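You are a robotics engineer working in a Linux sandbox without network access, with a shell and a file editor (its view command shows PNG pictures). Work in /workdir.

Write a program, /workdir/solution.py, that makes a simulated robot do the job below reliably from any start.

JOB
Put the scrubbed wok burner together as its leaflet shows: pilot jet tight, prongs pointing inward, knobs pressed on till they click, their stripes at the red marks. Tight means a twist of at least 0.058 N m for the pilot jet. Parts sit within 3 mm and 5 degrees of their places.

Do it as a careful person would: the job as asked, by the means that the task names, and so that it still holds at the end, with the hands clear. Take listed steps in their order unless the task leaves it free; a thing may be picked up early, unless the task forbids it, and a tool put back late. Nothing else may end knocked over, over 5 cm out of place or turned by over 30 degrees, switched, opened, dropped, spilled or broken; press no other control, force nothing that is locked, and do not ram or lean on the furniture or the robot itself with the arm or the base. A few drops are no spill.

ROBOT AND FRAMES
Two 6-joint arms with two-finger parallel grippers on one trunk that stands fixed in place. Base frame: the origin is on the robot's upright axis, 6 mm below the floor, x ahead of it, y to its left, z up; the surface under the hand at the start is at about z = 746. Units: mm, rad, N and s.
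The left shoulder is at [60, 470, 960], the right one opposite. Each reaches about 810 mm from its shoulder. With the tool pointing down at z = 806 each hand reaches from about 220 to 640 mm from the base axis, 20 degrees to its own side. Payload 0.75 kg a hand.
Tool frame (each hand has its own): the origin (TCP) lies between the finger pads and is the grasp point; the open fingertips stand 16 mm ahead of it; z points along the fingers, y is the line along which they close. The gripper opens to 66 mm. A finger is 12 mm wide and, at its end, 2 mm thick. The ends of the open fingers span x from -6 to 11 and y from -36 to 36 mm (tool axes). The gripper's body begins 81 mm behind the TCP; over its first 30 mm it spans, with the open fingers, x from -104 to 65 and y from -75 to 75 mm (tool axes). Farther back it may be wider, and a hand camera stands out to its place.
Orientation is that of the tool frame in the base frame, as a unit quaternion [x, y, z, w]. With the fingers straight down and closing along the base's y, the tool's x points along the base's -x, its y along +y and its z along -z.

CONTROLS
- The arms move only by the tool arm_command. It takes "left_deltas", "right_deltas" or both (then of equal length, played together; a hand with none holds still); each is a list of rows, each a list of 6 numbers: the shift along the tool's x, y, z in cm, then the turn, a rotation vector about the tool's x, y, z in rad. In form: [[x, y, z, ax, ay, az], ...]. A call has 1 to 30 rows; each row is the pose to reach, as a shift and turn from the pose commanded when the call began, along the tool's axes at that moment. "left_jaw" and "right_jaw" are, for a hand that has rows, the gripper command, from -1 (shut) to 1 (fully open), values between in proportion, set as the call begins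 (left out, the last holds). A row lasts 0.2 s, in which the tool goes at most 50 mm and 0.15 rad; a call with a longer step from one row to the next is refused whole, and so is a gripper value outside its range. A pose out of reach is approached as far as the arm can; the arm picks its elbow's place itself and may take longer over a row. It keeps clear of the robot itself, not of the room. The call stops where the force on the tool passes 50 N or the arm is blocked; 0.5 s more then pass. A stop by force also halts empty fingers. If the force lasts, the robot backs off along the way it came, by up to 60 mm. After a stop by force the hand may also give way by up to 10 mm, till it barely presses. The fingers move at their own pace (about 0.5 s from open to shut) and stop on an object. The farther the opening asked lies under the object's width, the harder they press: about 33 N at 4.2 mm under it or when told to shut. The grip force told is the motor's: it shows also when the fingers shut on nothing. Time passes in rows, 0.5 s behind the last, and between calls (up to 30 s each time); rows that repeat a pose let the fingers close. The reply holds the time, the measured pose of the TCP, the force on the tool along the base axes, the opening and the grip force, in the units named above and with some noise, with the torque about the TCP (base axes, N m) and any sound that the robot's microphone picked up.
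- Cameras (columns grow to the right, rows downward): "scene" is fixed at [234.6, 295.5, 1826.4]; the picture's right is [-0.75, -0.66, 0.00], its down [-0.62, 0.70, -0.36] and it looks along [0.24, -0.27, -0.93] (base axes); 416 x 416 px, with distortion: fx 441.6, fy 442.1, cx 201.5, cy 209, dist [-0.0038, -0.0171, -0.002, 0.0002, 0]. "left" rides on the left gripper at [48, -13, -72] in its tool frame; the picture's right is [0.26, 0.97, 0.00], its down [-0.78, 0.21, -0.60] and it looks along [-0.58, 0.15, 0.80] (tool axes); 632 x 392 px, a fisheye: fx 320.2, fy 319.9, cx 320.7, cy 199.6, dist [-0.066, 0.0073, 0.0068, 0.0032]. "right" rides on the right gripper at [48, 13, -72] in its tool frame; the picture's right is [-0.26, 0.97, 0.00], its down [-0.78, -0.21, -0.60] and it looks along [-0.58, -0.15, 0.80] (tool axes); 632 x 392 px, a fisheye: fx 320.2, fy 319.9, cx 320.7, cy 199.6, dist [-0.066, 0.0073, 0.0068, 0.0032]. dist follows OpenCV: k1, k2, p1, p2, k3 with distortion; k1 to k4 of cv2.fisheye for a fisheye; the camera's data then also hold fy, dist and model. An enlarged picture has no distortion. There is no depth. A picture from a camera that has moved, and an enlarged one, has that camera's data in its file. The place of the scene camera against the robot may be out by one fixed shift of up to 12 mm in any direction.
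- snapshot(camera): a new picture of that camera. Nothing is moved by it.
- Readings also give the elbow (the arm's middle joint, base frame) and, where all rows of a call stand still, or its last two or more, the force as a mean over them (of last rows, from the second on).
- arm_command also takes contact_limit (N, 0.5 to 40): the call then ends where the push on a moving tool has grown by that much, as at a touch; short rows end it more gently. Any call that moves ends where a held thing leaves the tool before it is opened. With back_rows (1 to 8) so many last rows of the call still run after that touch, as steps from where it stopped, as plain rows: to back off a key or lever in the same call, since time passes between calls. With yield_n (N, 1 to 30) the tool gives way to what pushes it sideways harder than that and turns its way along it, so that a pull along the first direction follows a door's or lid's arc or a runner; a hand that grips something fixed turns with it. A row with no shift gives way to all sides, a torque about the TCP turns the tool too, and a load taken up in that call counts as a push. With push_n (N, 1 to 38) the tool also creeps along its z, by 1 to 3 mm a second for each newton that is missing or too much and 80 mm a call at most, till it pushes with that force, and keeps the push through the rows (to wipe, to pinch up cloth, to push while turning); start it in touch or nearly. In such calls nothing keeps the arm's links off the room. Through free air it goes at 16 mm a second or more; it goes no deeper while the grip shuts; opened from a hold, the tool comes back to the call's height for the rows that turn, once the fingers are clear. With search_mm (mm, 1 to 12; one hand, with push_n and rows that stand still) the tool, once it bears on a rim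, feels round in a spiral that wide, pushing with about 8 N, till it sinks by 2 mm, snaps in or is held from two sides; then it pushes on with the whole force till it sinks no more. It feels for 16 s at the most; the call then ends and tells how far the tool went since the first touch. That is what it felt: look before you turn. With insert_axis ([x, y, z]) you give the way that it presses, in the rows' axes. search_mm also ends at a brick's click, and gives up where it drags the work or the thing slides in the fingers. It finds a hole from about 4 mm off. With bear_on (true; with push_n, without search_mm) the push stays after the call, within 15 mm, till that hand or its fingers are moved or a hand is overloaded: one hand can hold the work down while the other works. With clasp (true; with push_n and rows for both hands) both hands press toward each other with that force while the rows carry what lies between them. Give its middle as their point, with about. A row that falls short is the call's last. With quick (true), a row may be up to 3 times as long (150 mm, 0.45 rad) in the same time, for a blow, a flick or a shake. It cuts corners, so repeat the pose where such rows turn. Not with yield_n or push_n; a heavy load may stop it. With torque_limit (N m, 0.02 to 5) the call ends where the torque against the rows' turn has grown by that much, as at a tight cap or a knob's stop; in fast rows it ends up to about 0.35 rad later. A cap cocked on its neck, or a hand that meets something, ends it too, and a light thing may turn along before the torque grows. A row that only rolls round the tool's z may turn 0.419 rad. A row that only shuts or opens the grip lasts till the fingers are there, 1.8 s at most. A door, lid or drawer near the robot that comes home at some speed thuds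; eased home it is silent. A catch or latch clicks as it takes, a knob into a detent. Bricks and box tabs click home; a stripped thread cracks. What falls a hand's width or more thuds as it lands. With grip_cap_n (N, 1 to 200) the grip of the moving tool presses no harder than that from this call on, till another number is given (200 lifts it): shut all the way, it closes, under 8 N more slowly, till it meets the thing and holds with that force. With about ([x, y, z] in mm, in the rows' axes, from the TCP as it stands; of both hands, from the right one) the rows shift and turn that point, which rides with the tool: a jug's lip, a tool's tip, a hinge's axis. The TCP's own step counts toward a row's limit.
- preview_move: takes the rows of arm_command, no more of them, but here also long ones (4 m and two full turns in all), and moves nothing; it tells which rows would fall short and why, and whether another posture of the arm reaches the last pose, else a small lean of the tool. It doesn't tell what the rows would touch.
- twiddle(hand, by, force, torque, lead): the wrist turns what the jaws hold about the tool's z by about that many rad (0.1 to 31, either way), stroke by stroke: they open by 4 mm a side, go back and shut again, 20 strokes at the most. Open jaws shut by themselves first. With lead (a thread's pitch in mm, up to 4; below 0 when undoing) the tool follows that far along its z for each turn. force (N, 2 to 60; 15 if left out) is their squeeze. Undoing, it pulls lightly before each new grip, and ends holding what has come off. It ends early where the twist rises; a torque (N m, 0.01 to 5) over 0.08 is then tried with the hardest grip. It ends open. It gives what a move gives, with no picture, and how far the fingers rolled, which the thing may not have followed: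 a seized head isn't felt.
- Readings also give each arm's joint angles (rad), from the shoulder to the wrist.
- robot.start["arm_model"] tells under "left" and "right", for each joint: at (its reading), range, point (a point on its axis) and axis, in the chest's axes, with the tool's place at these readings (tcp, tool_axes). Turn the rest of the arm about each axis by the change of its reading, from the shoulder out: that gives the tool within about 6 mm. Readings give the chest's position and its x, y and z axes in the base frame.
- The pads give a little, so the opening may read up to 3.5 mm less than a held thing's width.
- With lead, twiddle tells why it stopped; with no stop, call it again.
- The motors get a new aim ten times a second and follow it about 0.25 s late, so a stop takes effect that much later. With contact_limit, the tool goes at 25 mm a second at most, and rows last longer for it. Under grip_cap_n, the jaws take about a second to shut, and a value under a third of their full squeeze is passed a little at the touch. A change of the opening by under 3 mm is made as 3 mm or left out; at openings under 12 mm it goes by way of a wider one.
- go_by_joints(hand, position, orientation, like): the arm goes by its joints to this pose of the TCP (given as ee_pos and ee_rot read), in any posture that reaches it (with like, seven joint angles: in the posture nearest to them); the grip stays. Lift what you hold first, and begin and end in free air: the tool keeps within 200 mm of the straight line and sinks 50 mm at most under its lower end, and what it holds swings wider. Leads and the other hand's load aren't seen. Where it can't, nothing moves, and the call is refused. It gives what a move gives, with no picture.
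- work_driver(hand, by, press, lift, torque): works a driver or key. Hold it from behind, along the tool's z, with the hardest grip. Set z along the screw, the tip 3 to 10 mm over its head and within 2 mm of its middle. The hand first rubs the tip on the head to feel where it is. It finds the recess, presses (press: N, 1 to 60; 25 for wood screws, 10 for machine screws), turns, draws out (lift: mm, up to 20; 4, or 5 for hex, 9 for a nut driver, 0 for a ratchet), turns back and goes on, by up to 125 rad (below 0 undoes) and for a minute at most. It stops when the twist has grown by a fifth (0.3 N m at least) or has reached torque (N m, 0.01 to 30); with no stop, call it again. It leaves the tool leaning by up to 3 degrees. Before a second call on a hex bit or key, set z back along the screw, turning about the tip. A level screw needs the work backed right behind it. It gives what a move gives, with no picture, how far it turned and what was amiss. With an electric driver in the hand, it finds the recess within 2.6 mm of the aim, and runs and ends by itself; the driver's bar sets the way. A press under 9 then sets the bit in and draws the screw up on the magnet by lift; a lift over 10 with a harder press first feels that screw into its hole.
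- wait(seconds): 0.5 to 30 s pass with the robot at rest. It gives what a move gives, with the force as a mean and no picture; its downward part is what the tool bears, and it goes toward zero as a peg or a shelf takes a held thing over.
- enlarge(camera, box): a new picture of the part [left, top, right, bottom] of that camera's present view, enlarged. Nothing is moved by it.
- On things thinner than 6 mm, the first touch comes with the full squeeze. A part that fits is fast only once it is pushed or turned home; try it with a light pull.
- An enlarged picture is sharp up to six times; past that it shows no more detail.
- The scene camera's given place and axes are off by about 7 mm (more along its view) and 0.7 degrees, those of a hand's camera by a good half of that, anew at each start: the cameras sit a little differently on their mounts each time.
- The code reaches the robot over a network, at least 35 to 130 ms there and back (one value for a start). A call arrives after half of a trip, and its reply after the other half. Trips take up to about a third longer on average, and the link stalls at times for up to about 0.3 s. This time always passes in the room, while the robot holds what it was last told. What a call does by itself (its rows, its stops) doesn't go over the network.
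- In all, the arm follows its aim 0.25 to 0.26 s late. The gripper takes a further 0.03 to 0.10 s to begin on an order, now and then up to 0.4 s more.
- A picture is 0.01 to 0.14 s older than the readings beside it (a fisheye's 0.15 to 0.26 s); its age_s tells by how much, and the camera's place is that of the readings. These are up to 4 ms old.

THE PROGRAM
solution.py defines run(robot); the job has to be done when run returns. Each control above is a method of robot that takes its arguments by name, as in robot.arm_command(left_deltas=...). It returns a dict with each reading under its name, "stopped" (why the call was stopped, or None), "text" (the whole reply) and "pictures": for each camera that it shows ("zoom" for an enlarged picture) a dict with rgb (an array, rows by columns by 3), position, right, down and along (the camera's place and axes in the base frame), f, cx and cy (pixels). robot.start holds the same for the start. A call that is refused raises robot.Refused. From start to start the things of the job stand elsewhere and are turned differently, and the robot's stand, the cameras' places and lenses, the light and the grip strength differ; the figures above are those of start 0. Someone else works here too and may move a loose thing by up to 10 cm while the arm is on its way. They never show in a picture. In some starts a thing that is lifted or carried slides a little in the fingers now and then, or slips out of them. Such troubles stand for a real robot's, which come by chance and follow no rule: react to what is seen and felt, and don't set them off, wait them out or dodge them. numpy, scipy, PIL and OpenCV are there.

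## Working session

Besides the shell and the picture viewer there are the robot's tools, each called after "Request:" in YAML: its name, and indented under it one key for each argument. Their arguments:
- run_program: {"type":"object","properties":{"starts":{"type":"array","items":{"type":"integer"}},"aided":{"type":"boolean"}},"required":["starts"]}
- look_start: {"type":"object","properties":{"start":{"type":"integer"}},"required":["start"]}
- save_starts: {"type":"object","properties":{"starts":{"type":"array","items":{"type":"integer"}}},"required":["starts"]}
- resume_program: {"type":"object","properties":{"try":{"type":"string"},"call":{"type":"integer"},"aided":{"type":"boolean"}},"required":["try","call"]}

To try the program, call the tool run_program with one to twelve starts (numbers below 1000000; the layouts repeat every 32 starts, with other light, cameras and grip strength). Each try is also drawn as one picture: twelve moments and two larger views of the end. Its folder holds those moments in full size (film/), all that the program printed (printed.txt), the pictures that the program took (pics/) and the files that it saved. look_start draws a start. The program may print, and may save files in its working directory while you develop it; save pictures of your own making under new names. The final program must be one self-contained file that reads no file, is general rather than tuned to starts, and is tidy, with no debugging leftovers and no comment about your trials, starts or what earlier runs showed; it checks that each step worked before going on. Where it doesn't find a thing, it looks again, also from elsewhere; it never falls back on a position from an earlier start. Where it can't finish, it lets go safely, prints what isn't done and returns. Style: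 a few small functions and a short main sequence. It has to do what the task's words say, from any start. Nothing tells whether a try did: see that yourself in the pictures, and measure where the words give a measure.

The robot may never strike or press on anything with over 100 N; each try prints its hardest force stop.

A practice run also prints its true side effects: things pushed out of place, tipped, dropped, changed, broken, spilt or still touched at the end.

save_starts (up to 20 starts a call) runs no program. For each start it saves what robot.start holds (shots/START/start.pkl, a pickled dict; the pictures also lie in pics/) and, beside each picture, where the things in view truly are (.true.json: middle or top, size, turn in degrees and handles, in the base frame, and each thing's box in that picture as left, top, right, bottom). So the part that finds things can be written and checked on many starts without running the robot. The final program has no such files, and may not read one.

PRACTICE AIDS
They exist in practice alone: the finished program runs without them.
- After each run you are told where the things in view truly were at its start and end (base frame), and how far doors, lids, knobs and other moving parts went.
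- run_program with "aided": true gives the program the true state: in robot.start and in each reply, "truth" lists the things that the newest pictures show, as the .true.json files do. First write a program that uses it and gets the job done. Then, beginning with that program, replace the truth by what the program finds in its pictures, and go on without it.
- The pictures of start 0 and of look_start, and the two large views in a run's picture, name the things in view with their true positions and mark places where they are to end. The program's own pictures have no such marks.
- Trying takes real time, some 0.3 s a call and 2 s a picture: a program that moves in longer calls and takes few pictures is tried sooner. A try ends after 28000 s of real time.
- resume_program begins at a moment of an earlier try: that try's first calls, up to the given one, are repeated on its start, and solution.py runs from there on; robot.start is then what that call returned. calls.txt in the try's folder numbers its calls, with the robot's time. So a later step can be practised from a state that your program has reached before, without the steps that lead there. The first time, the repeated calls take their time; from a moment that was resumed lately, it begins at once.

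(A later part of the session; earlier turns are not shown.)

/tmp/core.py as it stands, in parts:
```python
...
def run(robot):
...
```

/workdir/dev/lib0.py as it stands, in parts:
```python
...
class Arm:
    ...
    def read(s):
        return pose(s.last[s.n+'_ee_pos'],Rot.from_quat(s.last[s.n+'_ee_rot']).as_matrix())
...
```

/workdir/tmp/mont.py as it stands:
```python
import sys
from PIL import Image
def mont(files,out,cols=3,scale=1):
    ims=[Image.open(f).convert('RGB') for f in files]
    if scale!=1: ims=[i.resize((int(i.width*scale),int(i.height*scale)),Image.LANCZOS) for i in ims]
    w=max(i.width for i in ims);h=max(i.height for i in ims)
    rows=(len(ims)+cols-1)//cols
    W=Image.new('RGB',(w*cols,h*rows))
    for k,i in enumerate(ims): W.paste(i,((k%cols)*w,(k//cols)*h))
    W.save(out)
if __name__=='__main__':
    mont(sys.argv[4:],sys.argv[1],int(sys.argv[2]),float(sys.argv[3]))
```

Request:
run_program:
  starts: [429,430,431,433,434,436,437,439,440,442,443,446]

```text
start 429: the program ran to its end; ended at 1496 s after 1020 calls; force stops 0; side effects: none; picture: runs/067_start429/film.png
truly, at the start (base frame, mm): inner burner middle [563.0, -151.0, 776.0], turned 80.0 degrees; flame crown middle [685.0, -154.0, 768.0], turned 46.0 degrees; burner ring middle [743.0, -306.0, 773.0], turned 99.0 degrees; flame ring middle [581.0, -264.0, 764.0], turned -87.0 degrees; wind guard middle [632.0, 301.0, 779.0], turned 106.0 degrees; wok prong middle [467.0, 356.0, 797.0], turned -87.0 degrees; wok prong middle [470.0, 304.0, 797.0], turned -87.0 degrees; wok prong middle [472.0, 252.0, 797.0], turned -87.0 degrees; wok prong middle [475.0, 200.0, 797.0], turned -87.0 degrees; pilot jet middle [405.0, -175.0, 751.0],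 turned 7.0 degrees; gas knob middle [478.0, -214.0, 771.0], turned -87.0 degrees; gas knob middle [403.0, -326.0, 758.0], turned 176.0 degrees; wok burner body middle [594.0, 27.0, 788.0], turned -87.0 degrees
truly, at the end (base frame, mm): inner burner middle [592.0, 11.0, 821.0], turned 7.0 degrees; flame crown middle [592.0, 10.0, 845.0], turned 82.0 degrees; burner ring middle [593.0, 12.0, 818.0], turned -92.0 degrees; flame ring middle [594.0, 12.0, 835.0], turned -146.0 degrees; wind guard middle [594.0, 11.0, 824.0], turned 14.0 degrees; wok prong middle [535.0, -50.0, 842.0], turned -43.0 degrees; wok prong middle [650.0, 72.0, 842.0], turned 136.0 degrees; wok prong middle [531.0, 68.0, 842.0], turned -134.0 degrees; wok prong middle [653.0, -46.0, 842.0], turned 47.0 degrees; pilot jet middle [528.0, 10.0, 824.0], turned 80.0 degrees; gas knob middle [460.0, 58.0, 820.0], turned -88.0 degrees; gas knob middle [463.0, -42.0, 820.0], turned -88.0 degrees; folded staff t-shirt middle [344.0, 806.0, 774.0], turned -86.0 degrees; folded staff t-shirt middle [339.0, 800.0, 754.0], turned -89.0 degrees; staff t-shirt middle [523.0, 557.0, 788.0], its own corners (two of the hem, then the upper outer ends) [[430.0, 543.0, 749.0], [533.0, 576.0, 746.0], [450.0, 423.0, 756.0], [451.0, 613.0, 745.0]], the middle of its top edge [636.0, 530.0, 749.0], 12% lying open

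start 430: the program ran to its end; ended at 1302 s after 936 calls; force stops 0; side effects: none; picture: runs/067_start430/film.png
truly, at the start (base frame, mm): inner burner middle [472.0, -90.0, 770.0], turned -129.0 degrees; flame crown middle [685.0, -108.0, 762.0], turned 162.0 degrees; burner ring middle [696.0, -275.0, 767.0], turned -70.0 degrees; flame ring middle [557.0, -213.0, 758.0], turned -85.0 degrees; wind guard middle [567.0, 350.0, 773.0], turned -89.0 degrees; wok prong middle [416.0, 401.0, 791.0], turned -85.0 degrees; wok prong middle [421.0, 349.0, 791.0], turned -85.0 degrees; wok prong middle [426.0, 297.0, 791.0], turned -85.0 degrees; wok prong middle [431.0, 246.0, 791.0], turned -85.0 degrees; pilot jet middle [386.0, -121.0, 746.0], turned -102.0 degrees; gas knob middle [426.0, -222.0, 765.0], turned 174.0 degrees; gas knob middle [413.0, -299.0, 759.0], turned 23.0 degrees; wok burner body middle [557.0, 78.0, 782.0], turned -85.0 degrees; burner board middle [565.0, 79.0, 751.0], turned -85.0 degrees
truly, at the end (base frame, mm): inner burner middle [574.0, 80.0, 815.0], turned -91.0 degrees; flame crown middle [574.0, 80.0, 839.0], turned 96.0 degrees; burner ring middle [573.0, 81.0, 812.0], turned 71.0 degrees; flame ring middle [573.0, 81.0, 829.0], turned 127.0 degrees; wind guard middle [574.0, 81.0, 818.0], turned -92.0 degrees; wok prong middle [520.0, 17.0, 836.0], turned -41.0 degrees; wok prong middle [509.0, 135.0, 836.0], turned -130.0 degrees; wok prong middle [638.0, 27.0, 836.0], turned 50.0 degrees; wok prong middle [628.0, 145.0, 836.0], turned 140.0 degrees; pilot jet middle [510.0, 76.0, 818.0], turned 84.0 degrees; gas knob middle [439.0, 120.0, 814.0], turned -86.0 degrees; gas knob middle [447.0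, 20.0, 814.0], turned -82.0 degrees; staff t-shirt middle [463.0, 604.0, 782.0], its own corners (two of the hem, then the upper outer ends) [[370.0, 586.0, 743.0], [472.0, 624.0, 740.0], [396.0, 467.0, 750.0], [389.0, 657.0, 739.0]], the middle of its top edge [577.0, 582.0, 743.0], 12% lying open

start 431: the program ran to its end; ended at 1422 s after 1003 calls; force stops 0; side effects: none; picture: runs/067_start431/film.png
truly, at the start (base frame, mm): inner burner middle [525.0, -125.0, 773.0], turned -91.0 degrees; flame crown middle [607.0, -144.0, 764.0], turned 170.0 degrees; burner ring middle [694.0, -336.0, 769.0], turned -141.0 degrees; flame ring middle [534.0, -250.0, 761.0], turned -91.0 degrees; wind guard middle [647.0, 289.0, 776.0], turned -91.0 degrees; wok prong middle [458.0, 376.0, 794.0], turned -91.0 degrees; wok prong middle [457.0, 324.0, 794.0], turned -91.0 degrees; wok prong middle [457.0, 272.0, 794.0], turned -91.0 degrees; wok prong middle [456.0, 220.0, 794.0], turned -91.0 degrees; pilot jet middle [339.0, -165.0, 748.0], turned 133.0 degrees; gas knob middle [411.0, -195.0, 768.0], turned -97.0 degrees; gas knob middle [401.0, -265.0, 768.0], turned -75.0 degrees; wok burner body middle [564.0, 40.0, 784.0], turned -91.0 degrees; burner board middle [572.0, 40.0, 754.0], turned -91.0 degrees
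truly, at the end (base frame, mm): inner burner middle [559.0, 59.0, 818.0], turned 59.0 degrees; flame crown middle [559.0, 58.0, 841.0], turned 27.0 degrees; burner ring middle [560.0, 60.0, 814.0], turned -179.0 degrees; flame ring middle [560.0, 59.0, 832.0], turned -111.0 degrees; wind guard middle [560.0, 61.0, 821.0], turned -122.0 degrees; wok prong middle [499.0, 118.0, 839.0], turned -134.0 degrees; wok prong middle [620.0, 1.0, 839.0], turned 45.0 degrees; wok prong middle [501.0, -1.0, 839.0], turned -44.0 degrees; wok prong middle [616.0, 120.0, 839.0], turned 135.0 degrees; pilot jet middle [495.0, 58.0, 821.0], turned -167.0 degrees; gas knob middle [427.0, 107.0, 817.0], turned -89.0 degrees; gas knob middle [429.0, 7.0, 817.0], turned -89.0 degrees; staff t-shirt middle [526.0, 573.0, 784.0], its own corners (two of the hem, then the upper outer ends) [[432.0, 565.0, 745.0], [537.0, 592.0, 742.0], [445.0, 444.0, 752.0], [458.0, 633.0, 742.0]], the middle of its top edge [637.0, 539.0, 746.0], 12% lying open

start 433: the program ran to its end; ended at 1422 s after 1045 calls; force stops 0; side effects: none; picture: runs/067_start433/film.png
truly, at the start (base frame, mm): inner burner middle [540.0, -101.0, 765.0], turned -87.0 degrees; flame crown middle [661.0, -89.0, 757.0], turned 175.0 degrees; burner ring middle [699.0, -267.0, 762.0], turned -170.0 degrees; flame ring middle [556.0, -225.0, 753.0], turned -87.0 degrees; wind guard middle [635.0, 320.0, 768.0], turned -87.0 degrees; wok prong middle [441.0, 394.0, 786.0], turned -87.0 degrees; wok prong middle [444.0, 343.0, 786.0], turned -87.0 degrees; wok prong middle [446.0, 291.0, 786.0], turned -87.0 degrees; wok prong middle [449.0, 239.0, 786.0], turned -87.0 degrees; pilot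 jet middle [373.0, -87.0, 741.0], turned 72.0 degrees; gas knob middle [406.0, -185.0, 755.0], turned -165.0 degrees; gas knob middle [408.0, -314.0, 754.0], turned 57.0 degrees; wok burner body middle [568.0, 66.0, 777.0], turned -87.0 degrees; burner board middle [576.0, 66.0, 746.0], turned -87.0 degrees
truly, at the end (base frame, mm): inner burner middle [564.0, 84.0, 810.0], turned 116.0 degrees; flame crown middle [564.0, 83.0, 834.0], turned 105.0 degrees; burner ring middle [563.0, 85.0, 807.0], turned -15.0 degrees; flame ring middle [563.0, 85.0, 824.0], turned -109.0 degrees; wind guard middle [563.0, 85.0, 813.0], turned -138.0 degrees; wok prong middle [508.0, 21.0, 831.0], turned -42.0 degrees; wok prong middle [500.0, 139.0, 831.0], turned -132.0 degrees; wok prong middle [626.0, 29.0, 831.0], turned 48.0 degrees; wok prong middle [618.0, 147.0, 831.0], turned 139.0 degrees; pilot jet middle [499.0, 81.0, 813.0], turned -125.0 degrees; gas knob middle [435.0, 26.0, 809.0], turned -86.0 degrees; gas knob middle [429.0, 126.0, 809.0], turned -87.0 degrees; staff t-shirt middle [497.0, 595.0, 777.0], its own corners (two of the hem, then the upper outer ends) [[403.0, 581.0, 738.0], [506.0, 615.0, 735.0], [423.0, 462.0, 745.0], [424.0, 651.0, 734.0]], the middle of its top edge [609.0, 569.0, 738.0], 12% lying open; folded staff t-shirt middle [311.0, 838.0, 743.0], turned -88.0 degrees

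start 434: the program ran to its end; ended at 1171 s after 844 calls; force stops 0; side effects: none; picture: runs/067_start434/film.png
truly, at the start (base frame, mm): inner burner middle [464.0, -200.0, 778.0], turned 83.0 degrees; flame crown middle [662.0, -222.0, 769.0], turned -129.0 degrees; burner ring middle [648.0, -391.0, 774.0], turned -5.0 degrees; flame ring middle [491.0, -335.0, 766.0], turned -94.0 degrees; wind guard middle [632.0, 197.0, 781.0], turned -94.0 degrees; wok prong middle [448.0, 294.0, 799.0], turned -94.0 degrees; wok prong middle [445.0, 242.0, 799.0], turned -94.0 degrees; wok prong middle [441.0, 190.0, 799.0], turned -94.0 degrees; wok prong middle [438.0, 138.0, 799.0], turned -94.0 degrees; pilot jet middle [322.0, -112.0, 753.0], turned -36.0 degrees; gas knob middle [367.0, -236.0, 773.0], turned -1.0 degrees; gas knob middle [330.0, -370.0, 761.0], turned -138.0 degrees; wok burner body middle [537.0, -47.0, 789.0], turned -94.0 degrees; burner board middle [544.0, -48.0, 759.0], turned -94.0 degrees
truly, at the end (base frame, mm): inner burner middle [554.0, -47.0, 823.0], turned 14.0 degrees; flame crown middle [554.0, -46.0, 846.0], turned -103.0 degrees; burner ring middle [555.0, -49.0, 819.0], turned 92.0 degrees; flame ring middle [555.0, -49.0, 837.0], turned -177.0 degrees; wind guard middle [555.0, -48.0, 826.0], turned -84.0 degrees; wok prong middle [492.0, -104.0, 844.0], turned -49.0 degrees; wok prong middle [500.0, 14.0, 844.0], turned -139.0 degrees; wok prong middle [618.0, 6.0, 844.0], turned 132.0 degrees; wok prong middle [609.0, -111.0, 844.0], turned 42.0 degrees; pilot jet middle [490.0, -44.0, 826.0], turned 138.0 degrees; gas knob middle [427.0, 10.0, 822.0], turned -93.0 degrees; gas knob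 middle [420.0, -90.0, 822.0], turned -95.0 degrees; staff t-shirt middle [526.0, 487.0, 790.0], its own corners (two of the hem, then the upper outer ends) [[432.0, 484.0, 750.0], [538.0, 505.0, 748.0], [438.0, 363.0, 758.0], [461.0, 551.0, 747.0]], the middle of its top edge [635.0, 447.0, 751.0], 12% lying open

start 436: the program ran to its end; ended at 1214 s after 875 calls; force stops 0; side effects: none; picture: runs/067_start436/film.png
truly, at the start (base frame, mm): inner burner middle [504.0, -147.0, 764.0], turned -113.0 degrees; flame crown middle [600.0, -195.0, 756.0], turned -121.0 degrees; burner ring middle [693.0, -311.0, 761.0], turned -157.0 degrees; flame ring middle [527.0, -356.0, 752.0], turned -154.0 degrees; wind guard middle [585.0, 296.0, 767.0], turned 177.0 degrees; wok prong middle [409.0, 339.0, 785.0], turned -87.0 degrees; wok prong middle [411.0, 287.0, 785.0], turned -87.0 degrees; wok prong middle [414.0, 235.0, 785.0], turned -87.0 degrees; wok prong middle [416.0, 183.0, 785.0], turned -87.0 degrees; pilot jet middle [447.0, -129.0, 752.0], turned -63.0 degrees; gas knob middle [342.0, -191.0, 747.0], turned -26.0 degrees; gas knob middle [370.0, -301.0, 754.0], turned 26.0 degrees; wok burner body middle [534.0, 9.0, 776.0], turned -87.0 degrees; burner board middle [541.0, 9.0, 745.0], turned -87.0 degrees
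truly, at the end (base frame, mm): inner burner middle [548.0, 13.0, 809.0], turned -173.0 degrees; flame crown middle [548.0, 14.0, 833.0], turned -148.0 degrees; burner ring middle [548.0, 12.0, 806.0], turned -97.0 degrees; flame ring middle [548.0, 12.0, 823.0], turned 104.0 degrees; wind guard middle [549.0, 12.0, 812.0], turned 130.0 degrees; wok prong middle [491.0, -48.0, 830.0], turned -45.0 degrees; wok prong middle [609.0, -45.0, 830.0], turned 46.0 degrees; wok prong middle [487.0, 70.0, 830.0], turned -134.0 degrees; wok prong middle [606.0, 74.0, 830.0], turned 136.0 degrees; pilot jet middle [484.0, 11.0, 812.0], turned -161.0 degrees; gas knob middle [416.0, 60.0, 808.0], turned -89.0 degrees; gas knob middle [418.0, -40.0, 808.0], turned -86.0 degrees; folded staff t-shirt middle [288.0, 789.0, 761.0], turned -86.0 degrees; staff t-shirt middle [466.0, 539.0, 776.0], its own corners (two of the hem, then the upper outer ends) [[373.0, 526.0, 737.0], [476.0, 559.0, 734.0], [392.0, 406.0, 744.0], [394.0, 596.0, 733.0]], the middle of its top edge [579.0, 511.0, 737.0], 12% lying open; folded staff t-shirt middle [283.0, 783.0, 742.0], turned -89.0 degrees

start 437: the program ran to its end; ended at 1267 s after 955 calls; force stops 0; side effects: none; picture: runs/067_start437/film.png
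truly, at the start (base frame, mm): inner burner middle [504.0, -183.0, 773.0], turned -90.0 degrees; flame crown middle [653.0, -188.0, 765.0], turned -17.0 degrees; burner ring middle [658.0, -379.0, 770.0], turned 0.0 degrees; flame ring middle [534.0, -285.0, 761.0], turned 1.0 degrees; wind guard middle [595.0, 235.0, 776.0], turned 0.0 degrees; wok prong middle [432.0, 317.0, 794.0], turned -90.0 degrees; wok prong middle [432.0, 265.0, 794.0], turned -90.0 degrees; wok prong middle [432.0, 213.0, 794.0], turned -90.0 degrees; wok prong middle [432.0, 161.0, 794.0], turned -90.0 degrees; pilot jet middle [400.0, -186.0, 761.0], turned -52.0 degrees; gas knob middle [340.0, -250.0, 756.0], turned -65.0 degrees; gas knob middle [344.0, -330.0, 756.0], turned -82.0 degrees; wok burner body middle [542.0, -18.0, 785.0], turned -90.0 degrees; burner board middle [549.0, -18.0, 754.0], turned -90.0 degrees
truly, at the end (base frame, mm): inner burner middle [559.0, -19.0, 818.0], turned -107.0 degrees; flame crown middle [558.0, -18.0, 842.0], turned -17.0 degrees; burner ring middle [559.0, -18.0, 815.0], turned 79.0 degrees; flame ring middle [559.0, -18.0, 832.0], turned -65.0 degrees; wind guard middle [560.0, -19.0, 821.0], turned -70.0 degrees; wok prong middle [501.0, -77.0, 839.0], turned -45.0 degrees; wok prong middle [501.0, 41.0, 839.0], turned -134.0 degrees; wok prong middle [618.0, -77.0, 839.0], turned 45.0 degrees; wok prong middle [619.0, 41.0, 839.0], turned 135.0 degrees; pilot jet middle [495.0, -18.0, 821.0], turned 170.0 degrees; gas knob middle [428.0, -68.0, 817.0], turned -90.0 degrees; gas knob middle [428.0, 32.0, 817.0], turned -90.0 degrees; staff t-shirt middle [499.0, 515.0, 785.0], its own corners (two of the hem, then the upper outer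 ends) [[405.0, 506.0, 746.0], [510.0, 534.0, 743.0], [419.0, 385.0, 753.0], [430.0, 575.0, 742.0]], the middle of its top edge [610.0, 482.0, 746.0], 12% lying open

start 439: the program ran to its end; ended at 1244 s after 857 calls; force stops 0; side effects: none; picture: runs/067_start439/film.png
truly, at the start (base frame, mm): inner burner middle [501.0, -157.0, 776.0], turned -1.0 degrees; flame crown middle [669.0, -165.0, 768.0], turned -21.0 degrees; burner ring middle [696.0, -339.0, 770.0], turned 17.0 degrees; flame ring middle [508.0, -327.0, 764.0], turned -167.0 degrees; wind guard middle [628.0, 280.0, 779.0], turned -91.0 degrees; wok prong middle [440.0, 369.0, 797.0], turned -91.0 degrees; wok prong middle [439.0, 317.0, 797.0], turned -91.0 degrees; wok prong middle [438.0, 265.0, 797.0], turned -91.0 degrees; wok prong middle [437.0, 213.0, 797.0], turned -91.0 degrees; pilot jet middle [361.0, -14.0, 752.0], turned 93.0 degrees; gas knob middle [331.0, -175.0, 759.0], turned -151.0 degrees; gas knob middle [410.0, -281.0, 771.0], turned -91.0 degrees; wok burner body middle [543.0, 32.0, 788.0], turned -91.0 degrees; burner board middle [551.0, 31.0, 757.0], turned -91.0 degrees
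truly, at the end (base frame, mm): inner burner middle [561.0, 32.0, 821.0], turned -65.0 degrees; flame crown middle [561.0, 33.0, 845.0], turned -22.0 degrees; burner ring middle [561.0, 30.0, 818.0], turned 65.0 degrees; flame ring middle [560.0, 30.0, 835.0], turned -4.0 degrees; wind guard middle [562.0, 32.0, 824.0], turned -121.0 degrees; wok prong middle [503.0, 91.0, 842.0], turned -136.0 degrees; wok prong middle [501.0, -27.0, 842.0], turned -48.0 degrees; wok prong middle [618.0, -29.0, 842.0], turned 44.0 degrees; wok prong middle [621.0, 90.0, 842.0], turned 134.0 degrees; pilot jet middle [497.0, 33.0, 824.0], turned -151.0 degrees; gas knob middle [431.0, 84.0, 820.0], turned -92.0 degrees; gas knob middle [429.0, -16.0, 820.0], turned -90.0 degrees; staff t-shirt middle [510.0, 565.0, 788.0], its own corners (two of the hem, then the upper outer ends) [[415.0, 558.0, 749.0], [521.0, 584.0, 746.0], [427.0, 437.0, 756.0], [442.0, 626.0, 745.0]], the middle of its top edge [620.0, 530.0, 749.0], 12% lying open

start 440: the program ran to its end; ended at 1301 s after 959 calls; force stops 0; side effects: none; picture: runs/067_start440/film.png
truly, at the start (base frame, mm): inner burner middle [495.0, -64.0, 763.0], turned -87.0 degrees; flame crown middle [624.0, -57.0, 755.0], turned 56.0 degrees; burner ring middle [689.0, -193.0, 760.0], turned -176.0 degrees; flame ring middle [519.0, -236.0, 751.0], turned 97.0 degrees; wind guard middle [567.0, 360.0, 766.0], turned 168.0 degrees; wok prong middle [394.0, 431.0, 784.0], turned -87.0 degrees; wok prong middle [397.0, 379.0, 784.0], turned -87.0 degrees; wok prong middle [400.0, 327.0, 784.0], turned -87.0 degrees; wok prong middle [403.0, 275.0, 784.0], turned -87.0 degrees; pilot jet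 middle [342.0, -96.0, 739.0], turned 24.0 degrees; gas knob middle [336.0, -164.0, 746.0], turned -155.0 degrees; gas knob middle [355.0, -285.0, 746.0], turned -145.0 degrees; wok burner body middle [523.0, 103.0, 775.0], turned -87.0 degrees; burner board middle [531.0, 103.0, 744.0], turned -87.0 degrees; wok burner leaflet middle [804.0, 119.0, 864.0], turned -87.0 degrees
truly, at the end (base frame, mm): inner burner middle [542.0, 104.0, 808.0], turned 155.0 degrees; flame crown middle [542.0, 104.0, 832.0], turned -148.0 degrees; burner ring middle [540.0, 105.0, 805.0], turned -33.0 degrees; flame ring middle [540.0, 105.0, 822.0], turned -160.0 degrees; wind guard middle [540.0, 104.0, 811.0], turned 163.0 degrees; wok prong middle [478.0, 159.0, 829.0], turned -135.0 degrees; wok prong middle [486.0, 41.0, 829.0], turned -42.0 degrees; wok prong middle [604.0, 48.0, 829.0], turned 48.0 degrees; wok prong middle [596.0, 166.0, 829.0], turned 138.0 degrees; pilot jet middle [477.0, 100.0, 811.0], turned -157.0 degrees; gas knob middle [407.0, 146.0, 807.0], turned -87.0 degrees; gas knob middle [413.0, 46.0, 807.0], turned -86.0 degrees; staff t-shirt middle [448.0, 632.0, 775.0], its own corners (two of the hem, then the upper outer ends) [[354.0, 618.0, 736.0], [458.0, 652.0, 733.0], [375.0, 498.0, 743.0], [375.0, 688.0, 732.0]], the middle of its top edge [561.0, 606.0, 736.0], 12% lying open

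start 442: the program ran to its end; ended at 1424 s after 974 calls; force stops 0; side effects: none; picture: runs/067_start442/film.png
truly, at the start (base frame, mm): inner burner middle [518.0, -103.0, 776.0], turned -88.0 degrees; flame crown middle [693.0, -111.0, 768.0], turned 0.0 degrees; burner ring middle [688.0, -213.0, 773.0], turned -5.0 degrees; flame ring middle [542.0, -194.0, 764.0], turned -180.0 degrees; wind guard middle [619.0, 316.0, 779.0], turned -88.0 degrees; wok prong middle [426.0, 394.0, 797.0], turned -88.0 degrees; wok prong middle [428.0, 342.0, 797.0], turned -88.0 degrees; wok prong middle [430.0, 290.0, 797.0], turned -88.0 degrees; wok prong middle [432.0, 238.0, 797.0], turned -88.0 degrees; pilot jet middle [406.0, -85.0, 764.0], turned -74.0 degrees; gas knob middle [353.0, -205.0, 759.0], turned 27.0 degrees; gas knob middle [511.0, -290.0, 771.0], turned -118.0 degrees; wok burner body middle [549.0, 63.0, 788.0], turned -88.0 degrees; burner board middle [557.0, 64.0, 757.0], turned -88.0 degrees
truly, at the end (base frame, mm): inner burner middle [555.0, 73.0, 821.0], turned 177.0 degrees; flame crown middle [555.0, 72.0, 845.0], turned 9.0 degrees; burner ring middle [556.0, 74.0, 818.0], turned 134.0 degrees; flame ring middle [555.0, 74.0, 835.0], turned -130.0 degrees; wind guard middle [555.0, 74.0, 824.0], turned -86.0 degrees; wok prong middle [494.0, 130.0, 842.0], turned -132.0 degrees; wok prong middle [500.0, 11.0, 842.0], turned -42.0 degrees; wok prong middle [618.0, 18.0, 842.0], turned 46.0 degrees; wok prong middle [611.0, 136.0, 842.0], turned 137.0 degrees; pilot jet middle [491.0, 70.0, 824.0], turned -144.0 degrees; gas knob middle [427.0, 17.0, 820.0], turned -87.0 degrees; gas knob middle [422.0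, 117.0, 820.0], turned -87.0 degrees; staff t-shirt middle [484.0, 594.0, 788.0], its own corners (two of the hem, then the upper outer ends) [[391.0, 581.0, 749.0], [494.0, 613.0, 746.0], [409.0, 461.0, 756.0], [413.0, 651.0, 745.0]], the middle of its top edge [597.0, 566.0, 749.0], 12% lying open

start 443: the program ran to its end; ended at 1797 s after 1314 calls; force stops 0; side effects: none; picture: runs/067_start443/film.png
truly, at the start (base frame, mm): inner burner middle [583.0, -271.0, 764.0], turned -93.0 degrees; flame crown middle [724.0, -293.0, 756.0], turned 63.0 degrees; burner ring middle [772.0, -422.0, 761.0], turned 86.0 degrees; flame ring middle [597.0, -364.0, 752.0], turned -4.0 degrees; wind guard middle [682.0, 146.0, 767.0], turned 74.0 degrees; wok prong middle [538.0, 233.0, 785.0], turned -93.0 degrees; wok prong middle [535.0, 181.0, 785.0], turned -93.0 degrees; wok prong middle [532.0, 129.0, 785.0], turned -93.0 degrees; wok prong middle [530.0, 77.0, 785.0], turned -93.0 degrees; pilot jet middle [443.0, -301.0, 740.0], turned -66.0 degrees; gas knob middle [489.0, -377.0, 759.0], turned 69.0 degrees; gas knob middle [416.0, -392.0, 747.0], turned -101.0 degrees; wok burner body middle [630.0, -108.0, 776.0], turned -93.0 degrees; burner board middle [637.0, -108.0, 745.0], turned -93.0 degrees
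truly, at the end (base frame, mm): inner burner middle [619.0, -105.0, 809.0], turned -149.0 degrees; flame crown middle [620.0, -104.0, 833.0], turned 77.0 degrees; burner ring middle [621.0, -106.0, 806.0], turned 107.0 degrees; flame ring middle [620.0, -106.0, 823.0], turned -75.0 degrees; wind guard middle [620.0, -105.0, 812.0], turned 13.0 degrees; wok prong middle [564.0, -42.0, 830.0], turned -136.0 degrees; wok prong middle [557.0, -161.0, 830.0], turned -49.0 degrees; wok prong middle [675.0, -167.0, 830.0], turned 41.0 degrees; wok prong middle [682.0, -50.0, 830.0], turned 132.0 degrees; pilot jet middle [555.0, -102.0, 812.0], turned 129.0 degrees; gas knob middle [492.0, -48.0, 808.0], turned -94.0 degrees; gas knob middle [486.0, -148.0, 808.0], turned -93.0 degrees

start 446: the program ran to its end; ended at 1604 s after 1093 calls; force stops 0; side effects: none; picture: runs/067_start446/film.png
truly, at the start (base frame, mm): inner burner middle [557.0, -152.0, 775.0], turned -53.0 degrees; flame crown middle [637.0, -148.0, 766.0], turned 14.0 degrees; burner ring middle [741.0, -281.0, 771.0], turned 111.0 degrees; flame ring middle [603.0, -251.0, 763.0], turned -87.0 degrees; wind guard middle [654.0, 337.0, 778.0], turned -88.0 degrees; wok prong middle [483.0, 368.0, 796.0], turned -87.0 degrees; wok prong middle [486.0, 316.0, 796.0], turned -87.0 degrees; wok prong middle [489.0, 265.0, 796.0], turned -87.0 degrees; wok prong middle [493.0, 213.0, 796.0], turned -87.0 degrees; pilot jet middle [436.0, -74.0, 750.0], turned 31.0 degrees; gas knob middle [455.0, -263.0, 764.0], turned -136.0 degrees; gas knob middle [513.0, -347.0, 765.0], turned -15.0 degrees; wok burner body middle [613.0, 41.0, 786.0], turned -87.0 degrees; burner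 board middle [621.0, 41.0, 756.0], turned -87.0 degrees
truly, at the end (base frame, mm): inner burner middle [606.0, 22.0, 820.0], turned -139.0 degrees; flame crown middle [606.0, 21.0, 843.0], turned -46.0 degrees; burner ring middle [607.0, 24.0, 816.0], turned 34.0 degrees; flame ring middle [607.0, 25.0, 834.0], turned 5.0 degrees; wind guard middle [607.0, 22.0, 823.0], turned -85.0 degrees; wok prong middle [550.0, -38.0, 841.0], turned -43.0 degrees; wok prong middle [665.0, 84.0, 841.0], turned 137.0 degrees; wok prong middle [546.0, 80.0, 841.0], turned -133.0 degrees; wok prong middle [668.0, -34.0, 841.0], turned 47.0 degrees; pilot jet middle [543.0, 21.0, 823.0], turned 154.0 degrees; gas knob middle [477.0, -31.0, 819.0], turned -88.0 degrees; gas knob middle [474.0, 69.0, 819.0], turned -88.0 degrees; staff t-shirt middle [538.0, 570.0, 786.0], its own corners (two of the hem, then the upper outer ends) [[444.0, 555.0, 747.0], [547.0, 589.0, 744.0], [465.0, 436.0, 754.0], [465.0, 625.0, 744.0]], the middle of its top edge [650.0, 544.0, 747.0], 12% lying open
```

```bash
cd /workdir && cmp solution.py tmp/solution_067.py && echo same; python3 - <<'E'
import numpy as np
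# inner, crown, ring, flame, guard | prongs x,y,z,yaw | jet | knobs x,y,z,yaw
D={429:"592 11 821 592 10 845 593 12 818 594 12 835 594 11 824|535 -50 842 -43 650 72 842 136 531 68 842 -134 653 -46 842 47|528 10 824|460 58 820 -88 463 -42 820 -88",
430:"574 80 815 574 80 839 573 81 812 573 81 829 574 81 818|520 17 836 -41 509 135 836 -130 638 27 836 50 628 145 836 140|510 76 818|439 120 814 -86 447 20 814 -82",
431:"559 59 818 559 58 841 560 60 814 560 59 832 560 61 821|499 118 839 -134 620 1 839 45 501 -1 839 -44 616 120 839 135|495 58 821|427 107 817 -89 429 7 817 -89",
433:"564 84 810 564 83 834 563 85 807 563 85 824 563 85 813|508 21 831 -42 500 139 831 -132 626 29 831 48 618 147 831 139|499 81 813|435 26 809 -86 429 126 809 -87",
434:"554 -47 823 554 -46 846 555 -49 819 555 -49 837 555 -48 826|492 -104 844 -49 500 14 844 -139 618 6 844 132 609 -111 844 42|490 -44 826|427 10 822 -93 420 -90 822 -95",
436:"548 13 809 548 14 833 548 12 806 548 12 823 549 12 812|491 -48 830 -45 609 -45 830 46 487 70 830 -134 606 74 830 136|484 11 812|416 60 808 -89 418 -40 808 -86",
437:"559 -19 818 558 -18 842 559 -18 815 559 -18 832 560 -19 821|501 -77 839 -45 501 41 839 -134 618 -77 839 45 619 41 839 135|495 -18 821|428 -68 817 -90 428 32 817 -90",
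439:"561 32 821 561 33 845 561 30 818 560 30 835 562 32 824|503 91 842 -136 501 -27 842 -48 618 -29 842 44 621 90 842 134|497 33 824|431 84 820 -92 429 -16 820 -90",
440:"542 104 808 542 104 832 540 105 805 540 105 822 540 104 811|478 159 829 -135 486 41 829 -42 604 48 829 48 596 166 829 138|477 100 811|407 146 807 -87 413 46 807 -86",
442:"555 73 821 555 72 845 556 74 818 555 74 835 555 74 824|494 130 842 -132 500 11 842 -42 618 18 842 46 611 136 842 137|491 70 824|427 17 820 -87 422 117 820 -87",
443:"619 -105 809 620 -104 833 621 -106 806 620 -106 823 620 -105 812|564 -42 830 -136 557 -161 830 -49 675 -167 830 41 682 -50 830 132|555 -102 812|492 -48 808 -94 486 -148 808 -93",
446:"606 22 820 606 21 843 607 24 816 607 25 834 607 22 823|550 -38 841 -43 665 84 841 137 546 80 841 -133 668 -34 841 47|543 21 823|477 -31 819 -88 474 69 819 -88"}
w=lambda a:(a+180)%360-180
for s,t in D.items():
    r,p,j,k=[np.array(x.split(),float).reshape(-1,n) for x,n in zip(t.split('|'),(3,4,3,4))]
    c=p[:,:2].mean(0);d=c-k[:,:2].mean(0);yaw=np.degrees(np.arctan2(d[1],d[0]))-90
    inward=np.degrees(np.arctan2(*(c-p[:,:2]).T[::-1]))-90
    stops=(open(f'runs/067_start{s}/calls.txt').read().count('go_by')-2)//2
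    print(s,'off %.1f'%np.linalg.norm(r[:,:2]-c,axis=1).max(),'dz',r[:,2]-r[2,2],p[:,2]-r[2,2],j[0,2]-r[2,2],k[:,2]-r[2,2],'prong %.1f knob %.1f'%(abs(w(p[:,3]-inward)).max(),abs(w(k[:,3]-yaw)).max()),'stops',stops,repr(open(f'runs/067_start{s}/printed.txt').read()[:40]))
import cv2
L=[cv2.putText(cv2.imread(f'runs/067_start{s}/film.png')[400:600,1020:1220].repeat(2,0).repeat(2,1),str(s),(5,25),0,.9,(0,255,255),2) for s in D]
cv2.imwrite('tmp/m.png',np.vstack([np.hstack(L[i:i+4]) for i in (0,4,8)]))
E
for d in runs/067_*; do grep go_by $d/calls.txt | tail -n +3 | sed "s|^|$d |"; done; grep -n "#" solution.py | cut -c1-170
```

```text
same
429 off 2.0 dz [ 3. 27.  0. 17.  6.] [24. 24. 24. 24.] 6.0 [2. 2.] prong 1.1 knob 0.7 stops 0 ''
430 off 1.0 dz [ 3. 27.  0. 17.  6.] [24. 24. 24. 24.] 6.0 [2. 2.] prong 1.0 knob 3.2 stops 0 ''
431 off 1.8 dz [ 4. 27.  0. 18.  7.] [25. 25. 25. 25.] 7.0 [3. 3.] prong 1.7 knob 0.1 stops 0 ''
433 off 1.4 dz [ 3. 27.  0. 17.  6.] [24. 24. 24. 24.] 6.0 [2. 2.] prong 0.9 knob 0.5 stops 0 ''
434 off 2.9 dz [ 4. 27.  0. 18.  7.] [25. 25. 25. 25.] 7.0 [3. 3.] prong 1.1 knob 1.2 stops 0 ''
436 off 1.3 dz [ 3. 27.  0. 17.  6.] [24. 24. 24. 24.] 6.0 [2. 2.] prong 1.7 knob 2.8 stops 0 ''
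437 off 1.8 dz [ 3. 27.  0. 17.  6.] [24. 24. 24. 24.] 6.0 [2. 2.] prong 1.1 knob 0.0 stops 1 ''
439 off 1.8 dz [ 3. 27.  0. 17.  6.] [24. 24. 24. 24.] 6.0 [2. 2.] prong 2.3 knob 1.2 stops 0 ''
440 off 1.8 dz [ 3. 27.  0. 17.  6.] [24. 24. 24. 24.] 6.0 [2. 2.] prong 3.6 knob 0.7 stops 0 ''
442 off 1.9 dz [ 3. 27.  0. 17.  6.] [24. 24. 24. 24.] 6.0 [2. 2.] prong 2.2 knob 0.1 stops 0 ''
443 off 1.8 dz [ 3. 27.  0. 17.  6.] [24. 24. 24. 24.] 6.0 [2. 2.] prong 2.6 knob 0.9 stops 0 ''
446 off 2.4 dz [ 4. 27.  0. 18.  7.] [25. 25. 25. 25.] 7.0 [3. 3.] prong 0.4 knob 0.3 stops 0 ''
runs/067_start437 575 771.0 s go_by_joints
runs/067_start437 576 771.7 s go_by_joints
14:# ---------------------------------------------------------------- poses (4 x 4, mm)
65:# ---------------------------------------------------------------- shapes
67:# How each material looks: brightness, yellowness, redness.
162:# ---------------------------------------------------------------- the burner, its parts and the gripper
163:# The world frame lies in the middle of the burner, on the deck of its body, with x pointing away from the knobs.
212:HEAVY = 3  # weight (N) from which a part strains the arm
269:# ---------------------------------------------------------------- pictures and fitting
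422:# ---------------------------------------------------------------- the arms' geometry
425:EASE, STRENGTH = 8.5, 10.7  # moments (N m) that a shoulder raises with ease, and at most
472:# ---------------------------------------------------------------- cameras and arms
713:# ---------------------------------------------------------------- finding things
853:# ---------------------------------------------------------------- planning
1049:# ---------------------------------------------------------------- the workplace
1301:# ---------------------------------------------------------------- handling a part
1538:# ---------------------------------------------------------------- the job
```

View /workdir/tmp/m.png

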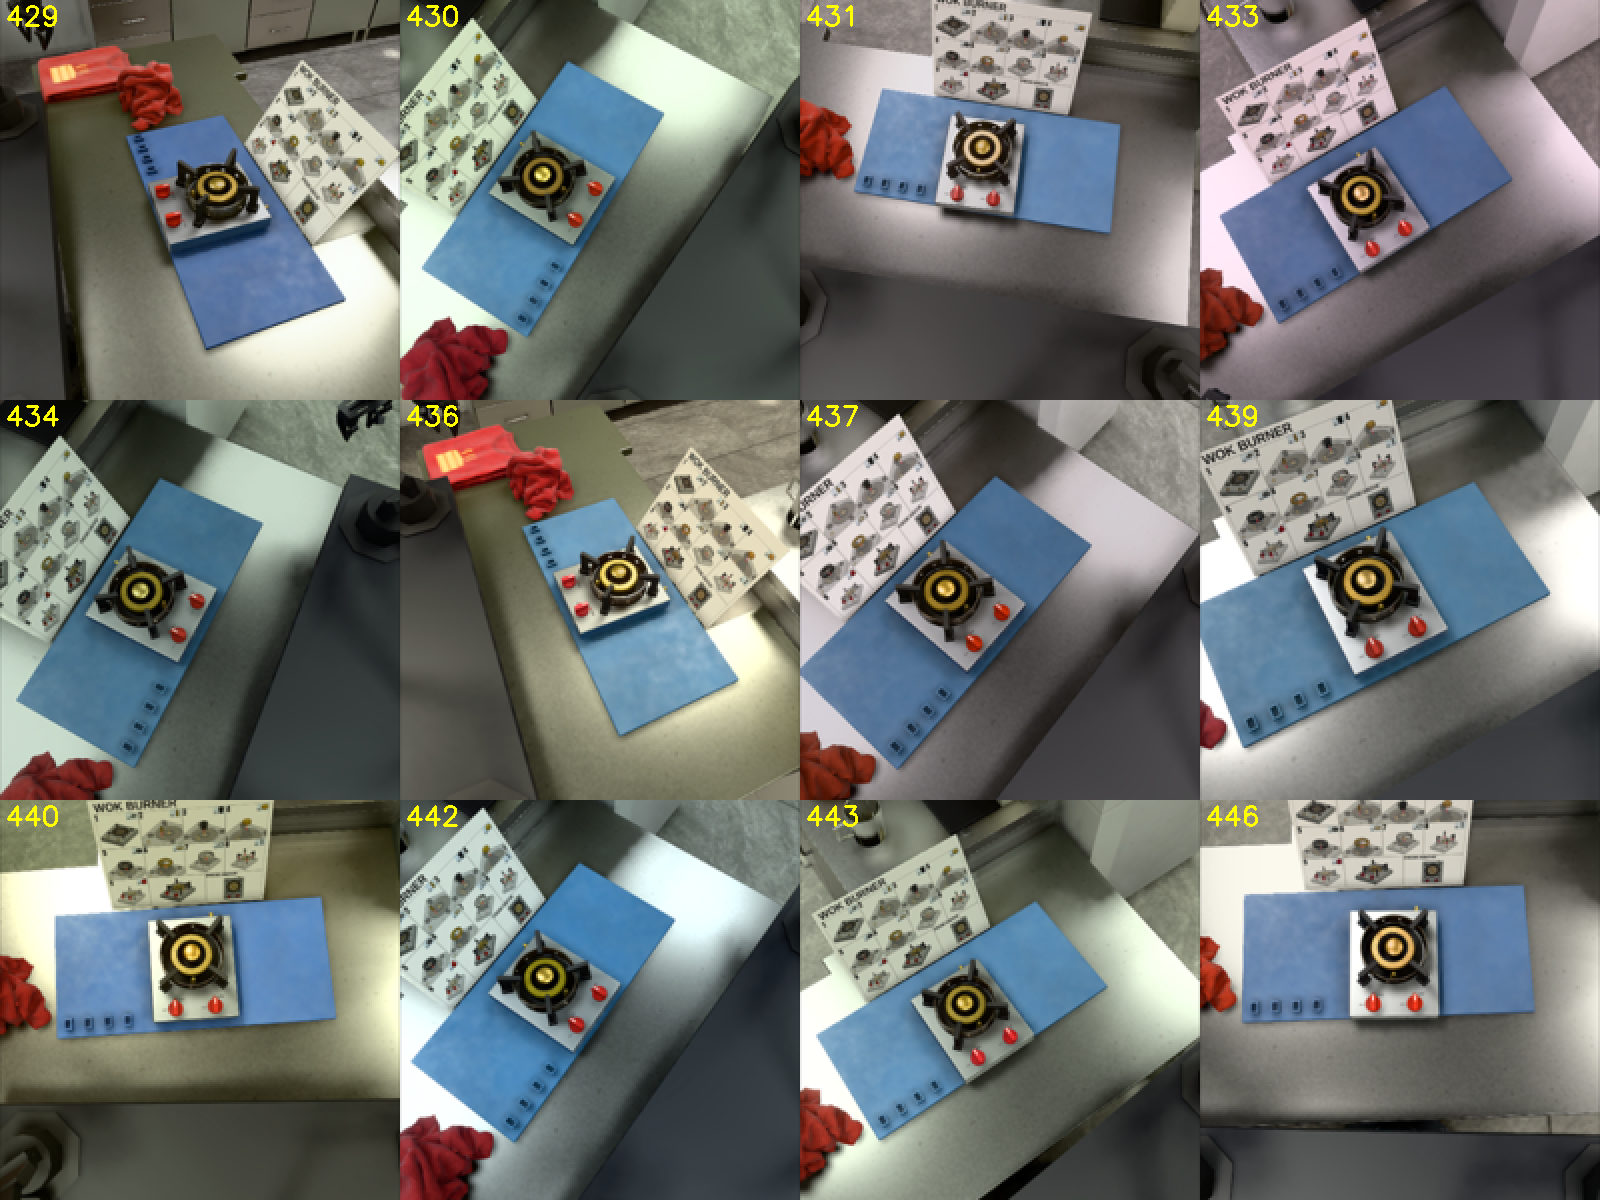

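```bash
cd /workdir && python3 - <<'E'
import glob,subprocess
c=[l.split() for l in open('runs/067_start437/calls.txt') if l[0].isdigit()]
pc=[int(x[0]) for x in c if x[3] in('snapshot','enlarge')]
f=sorted([p for p in glob.glob('runs/067_start437/pics/*.png') if '/000_' not in p],key=lambda p:int(p.split('/')[-1].split('_')[0]))
print(len(pc),len(f))
i=sum(n<575 for n in pc);print(list(zip(pc[i-3:i+3],f[i-3:i+3])))
subprocess.run(['python3','tmp/mont.py','tmp/m.png','3','0.7',*f[i-3:i+3]])
E
```

```text
191 191
[(537, 'runs/067_start437/pics/584_left.png'), (542, 'runs/067_start437/pics/590_zoom.png'), (547, 'runs/067_start437/pics/595_right.png'), (587, 'runs/067_start437/pics/636_zoom.png'), (592, 'runs/067_start437/pics/642_right.png'), (612, 'runs/067_start437/pics/662_right.png')]
```

View /workdir/tmp/m.png

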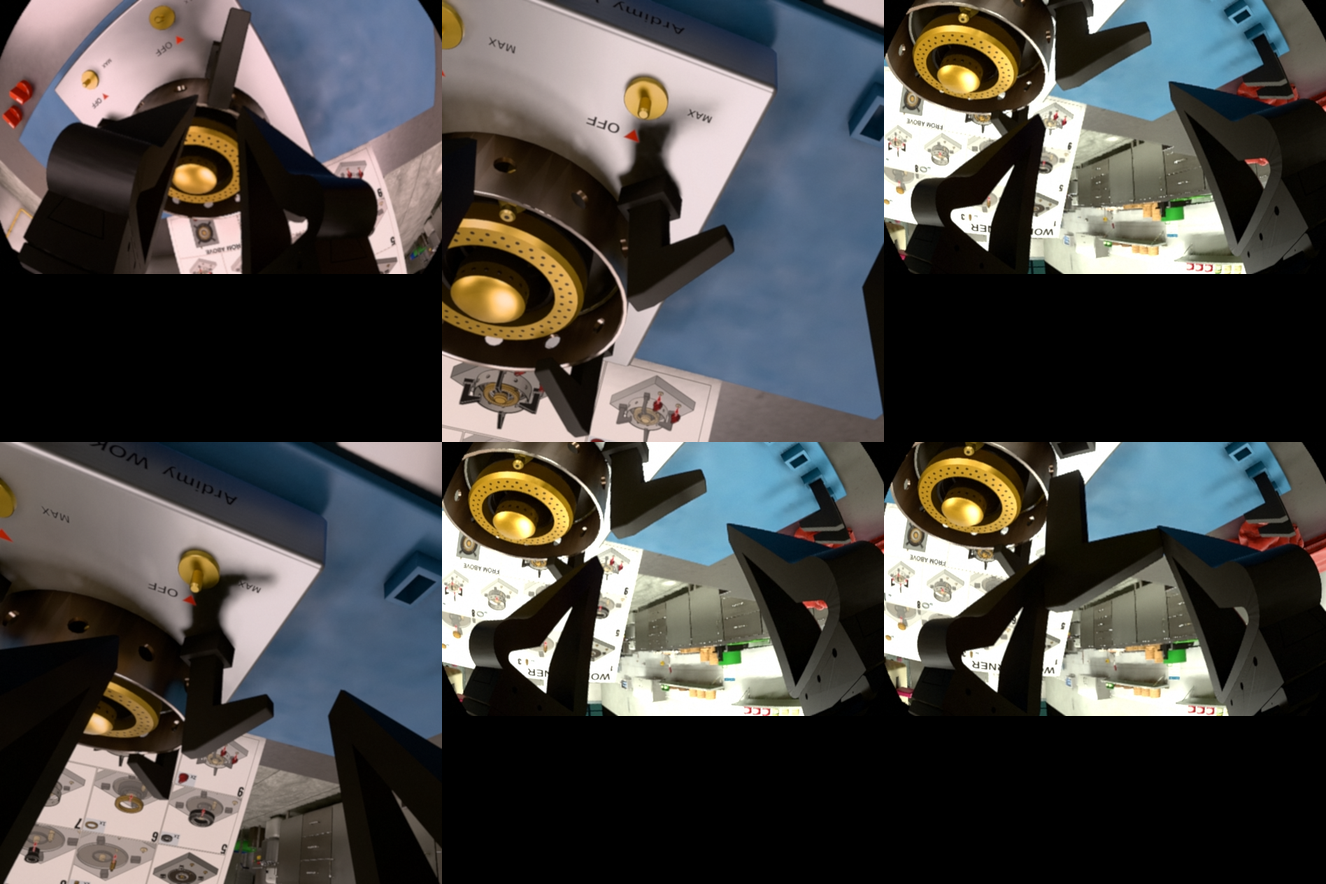

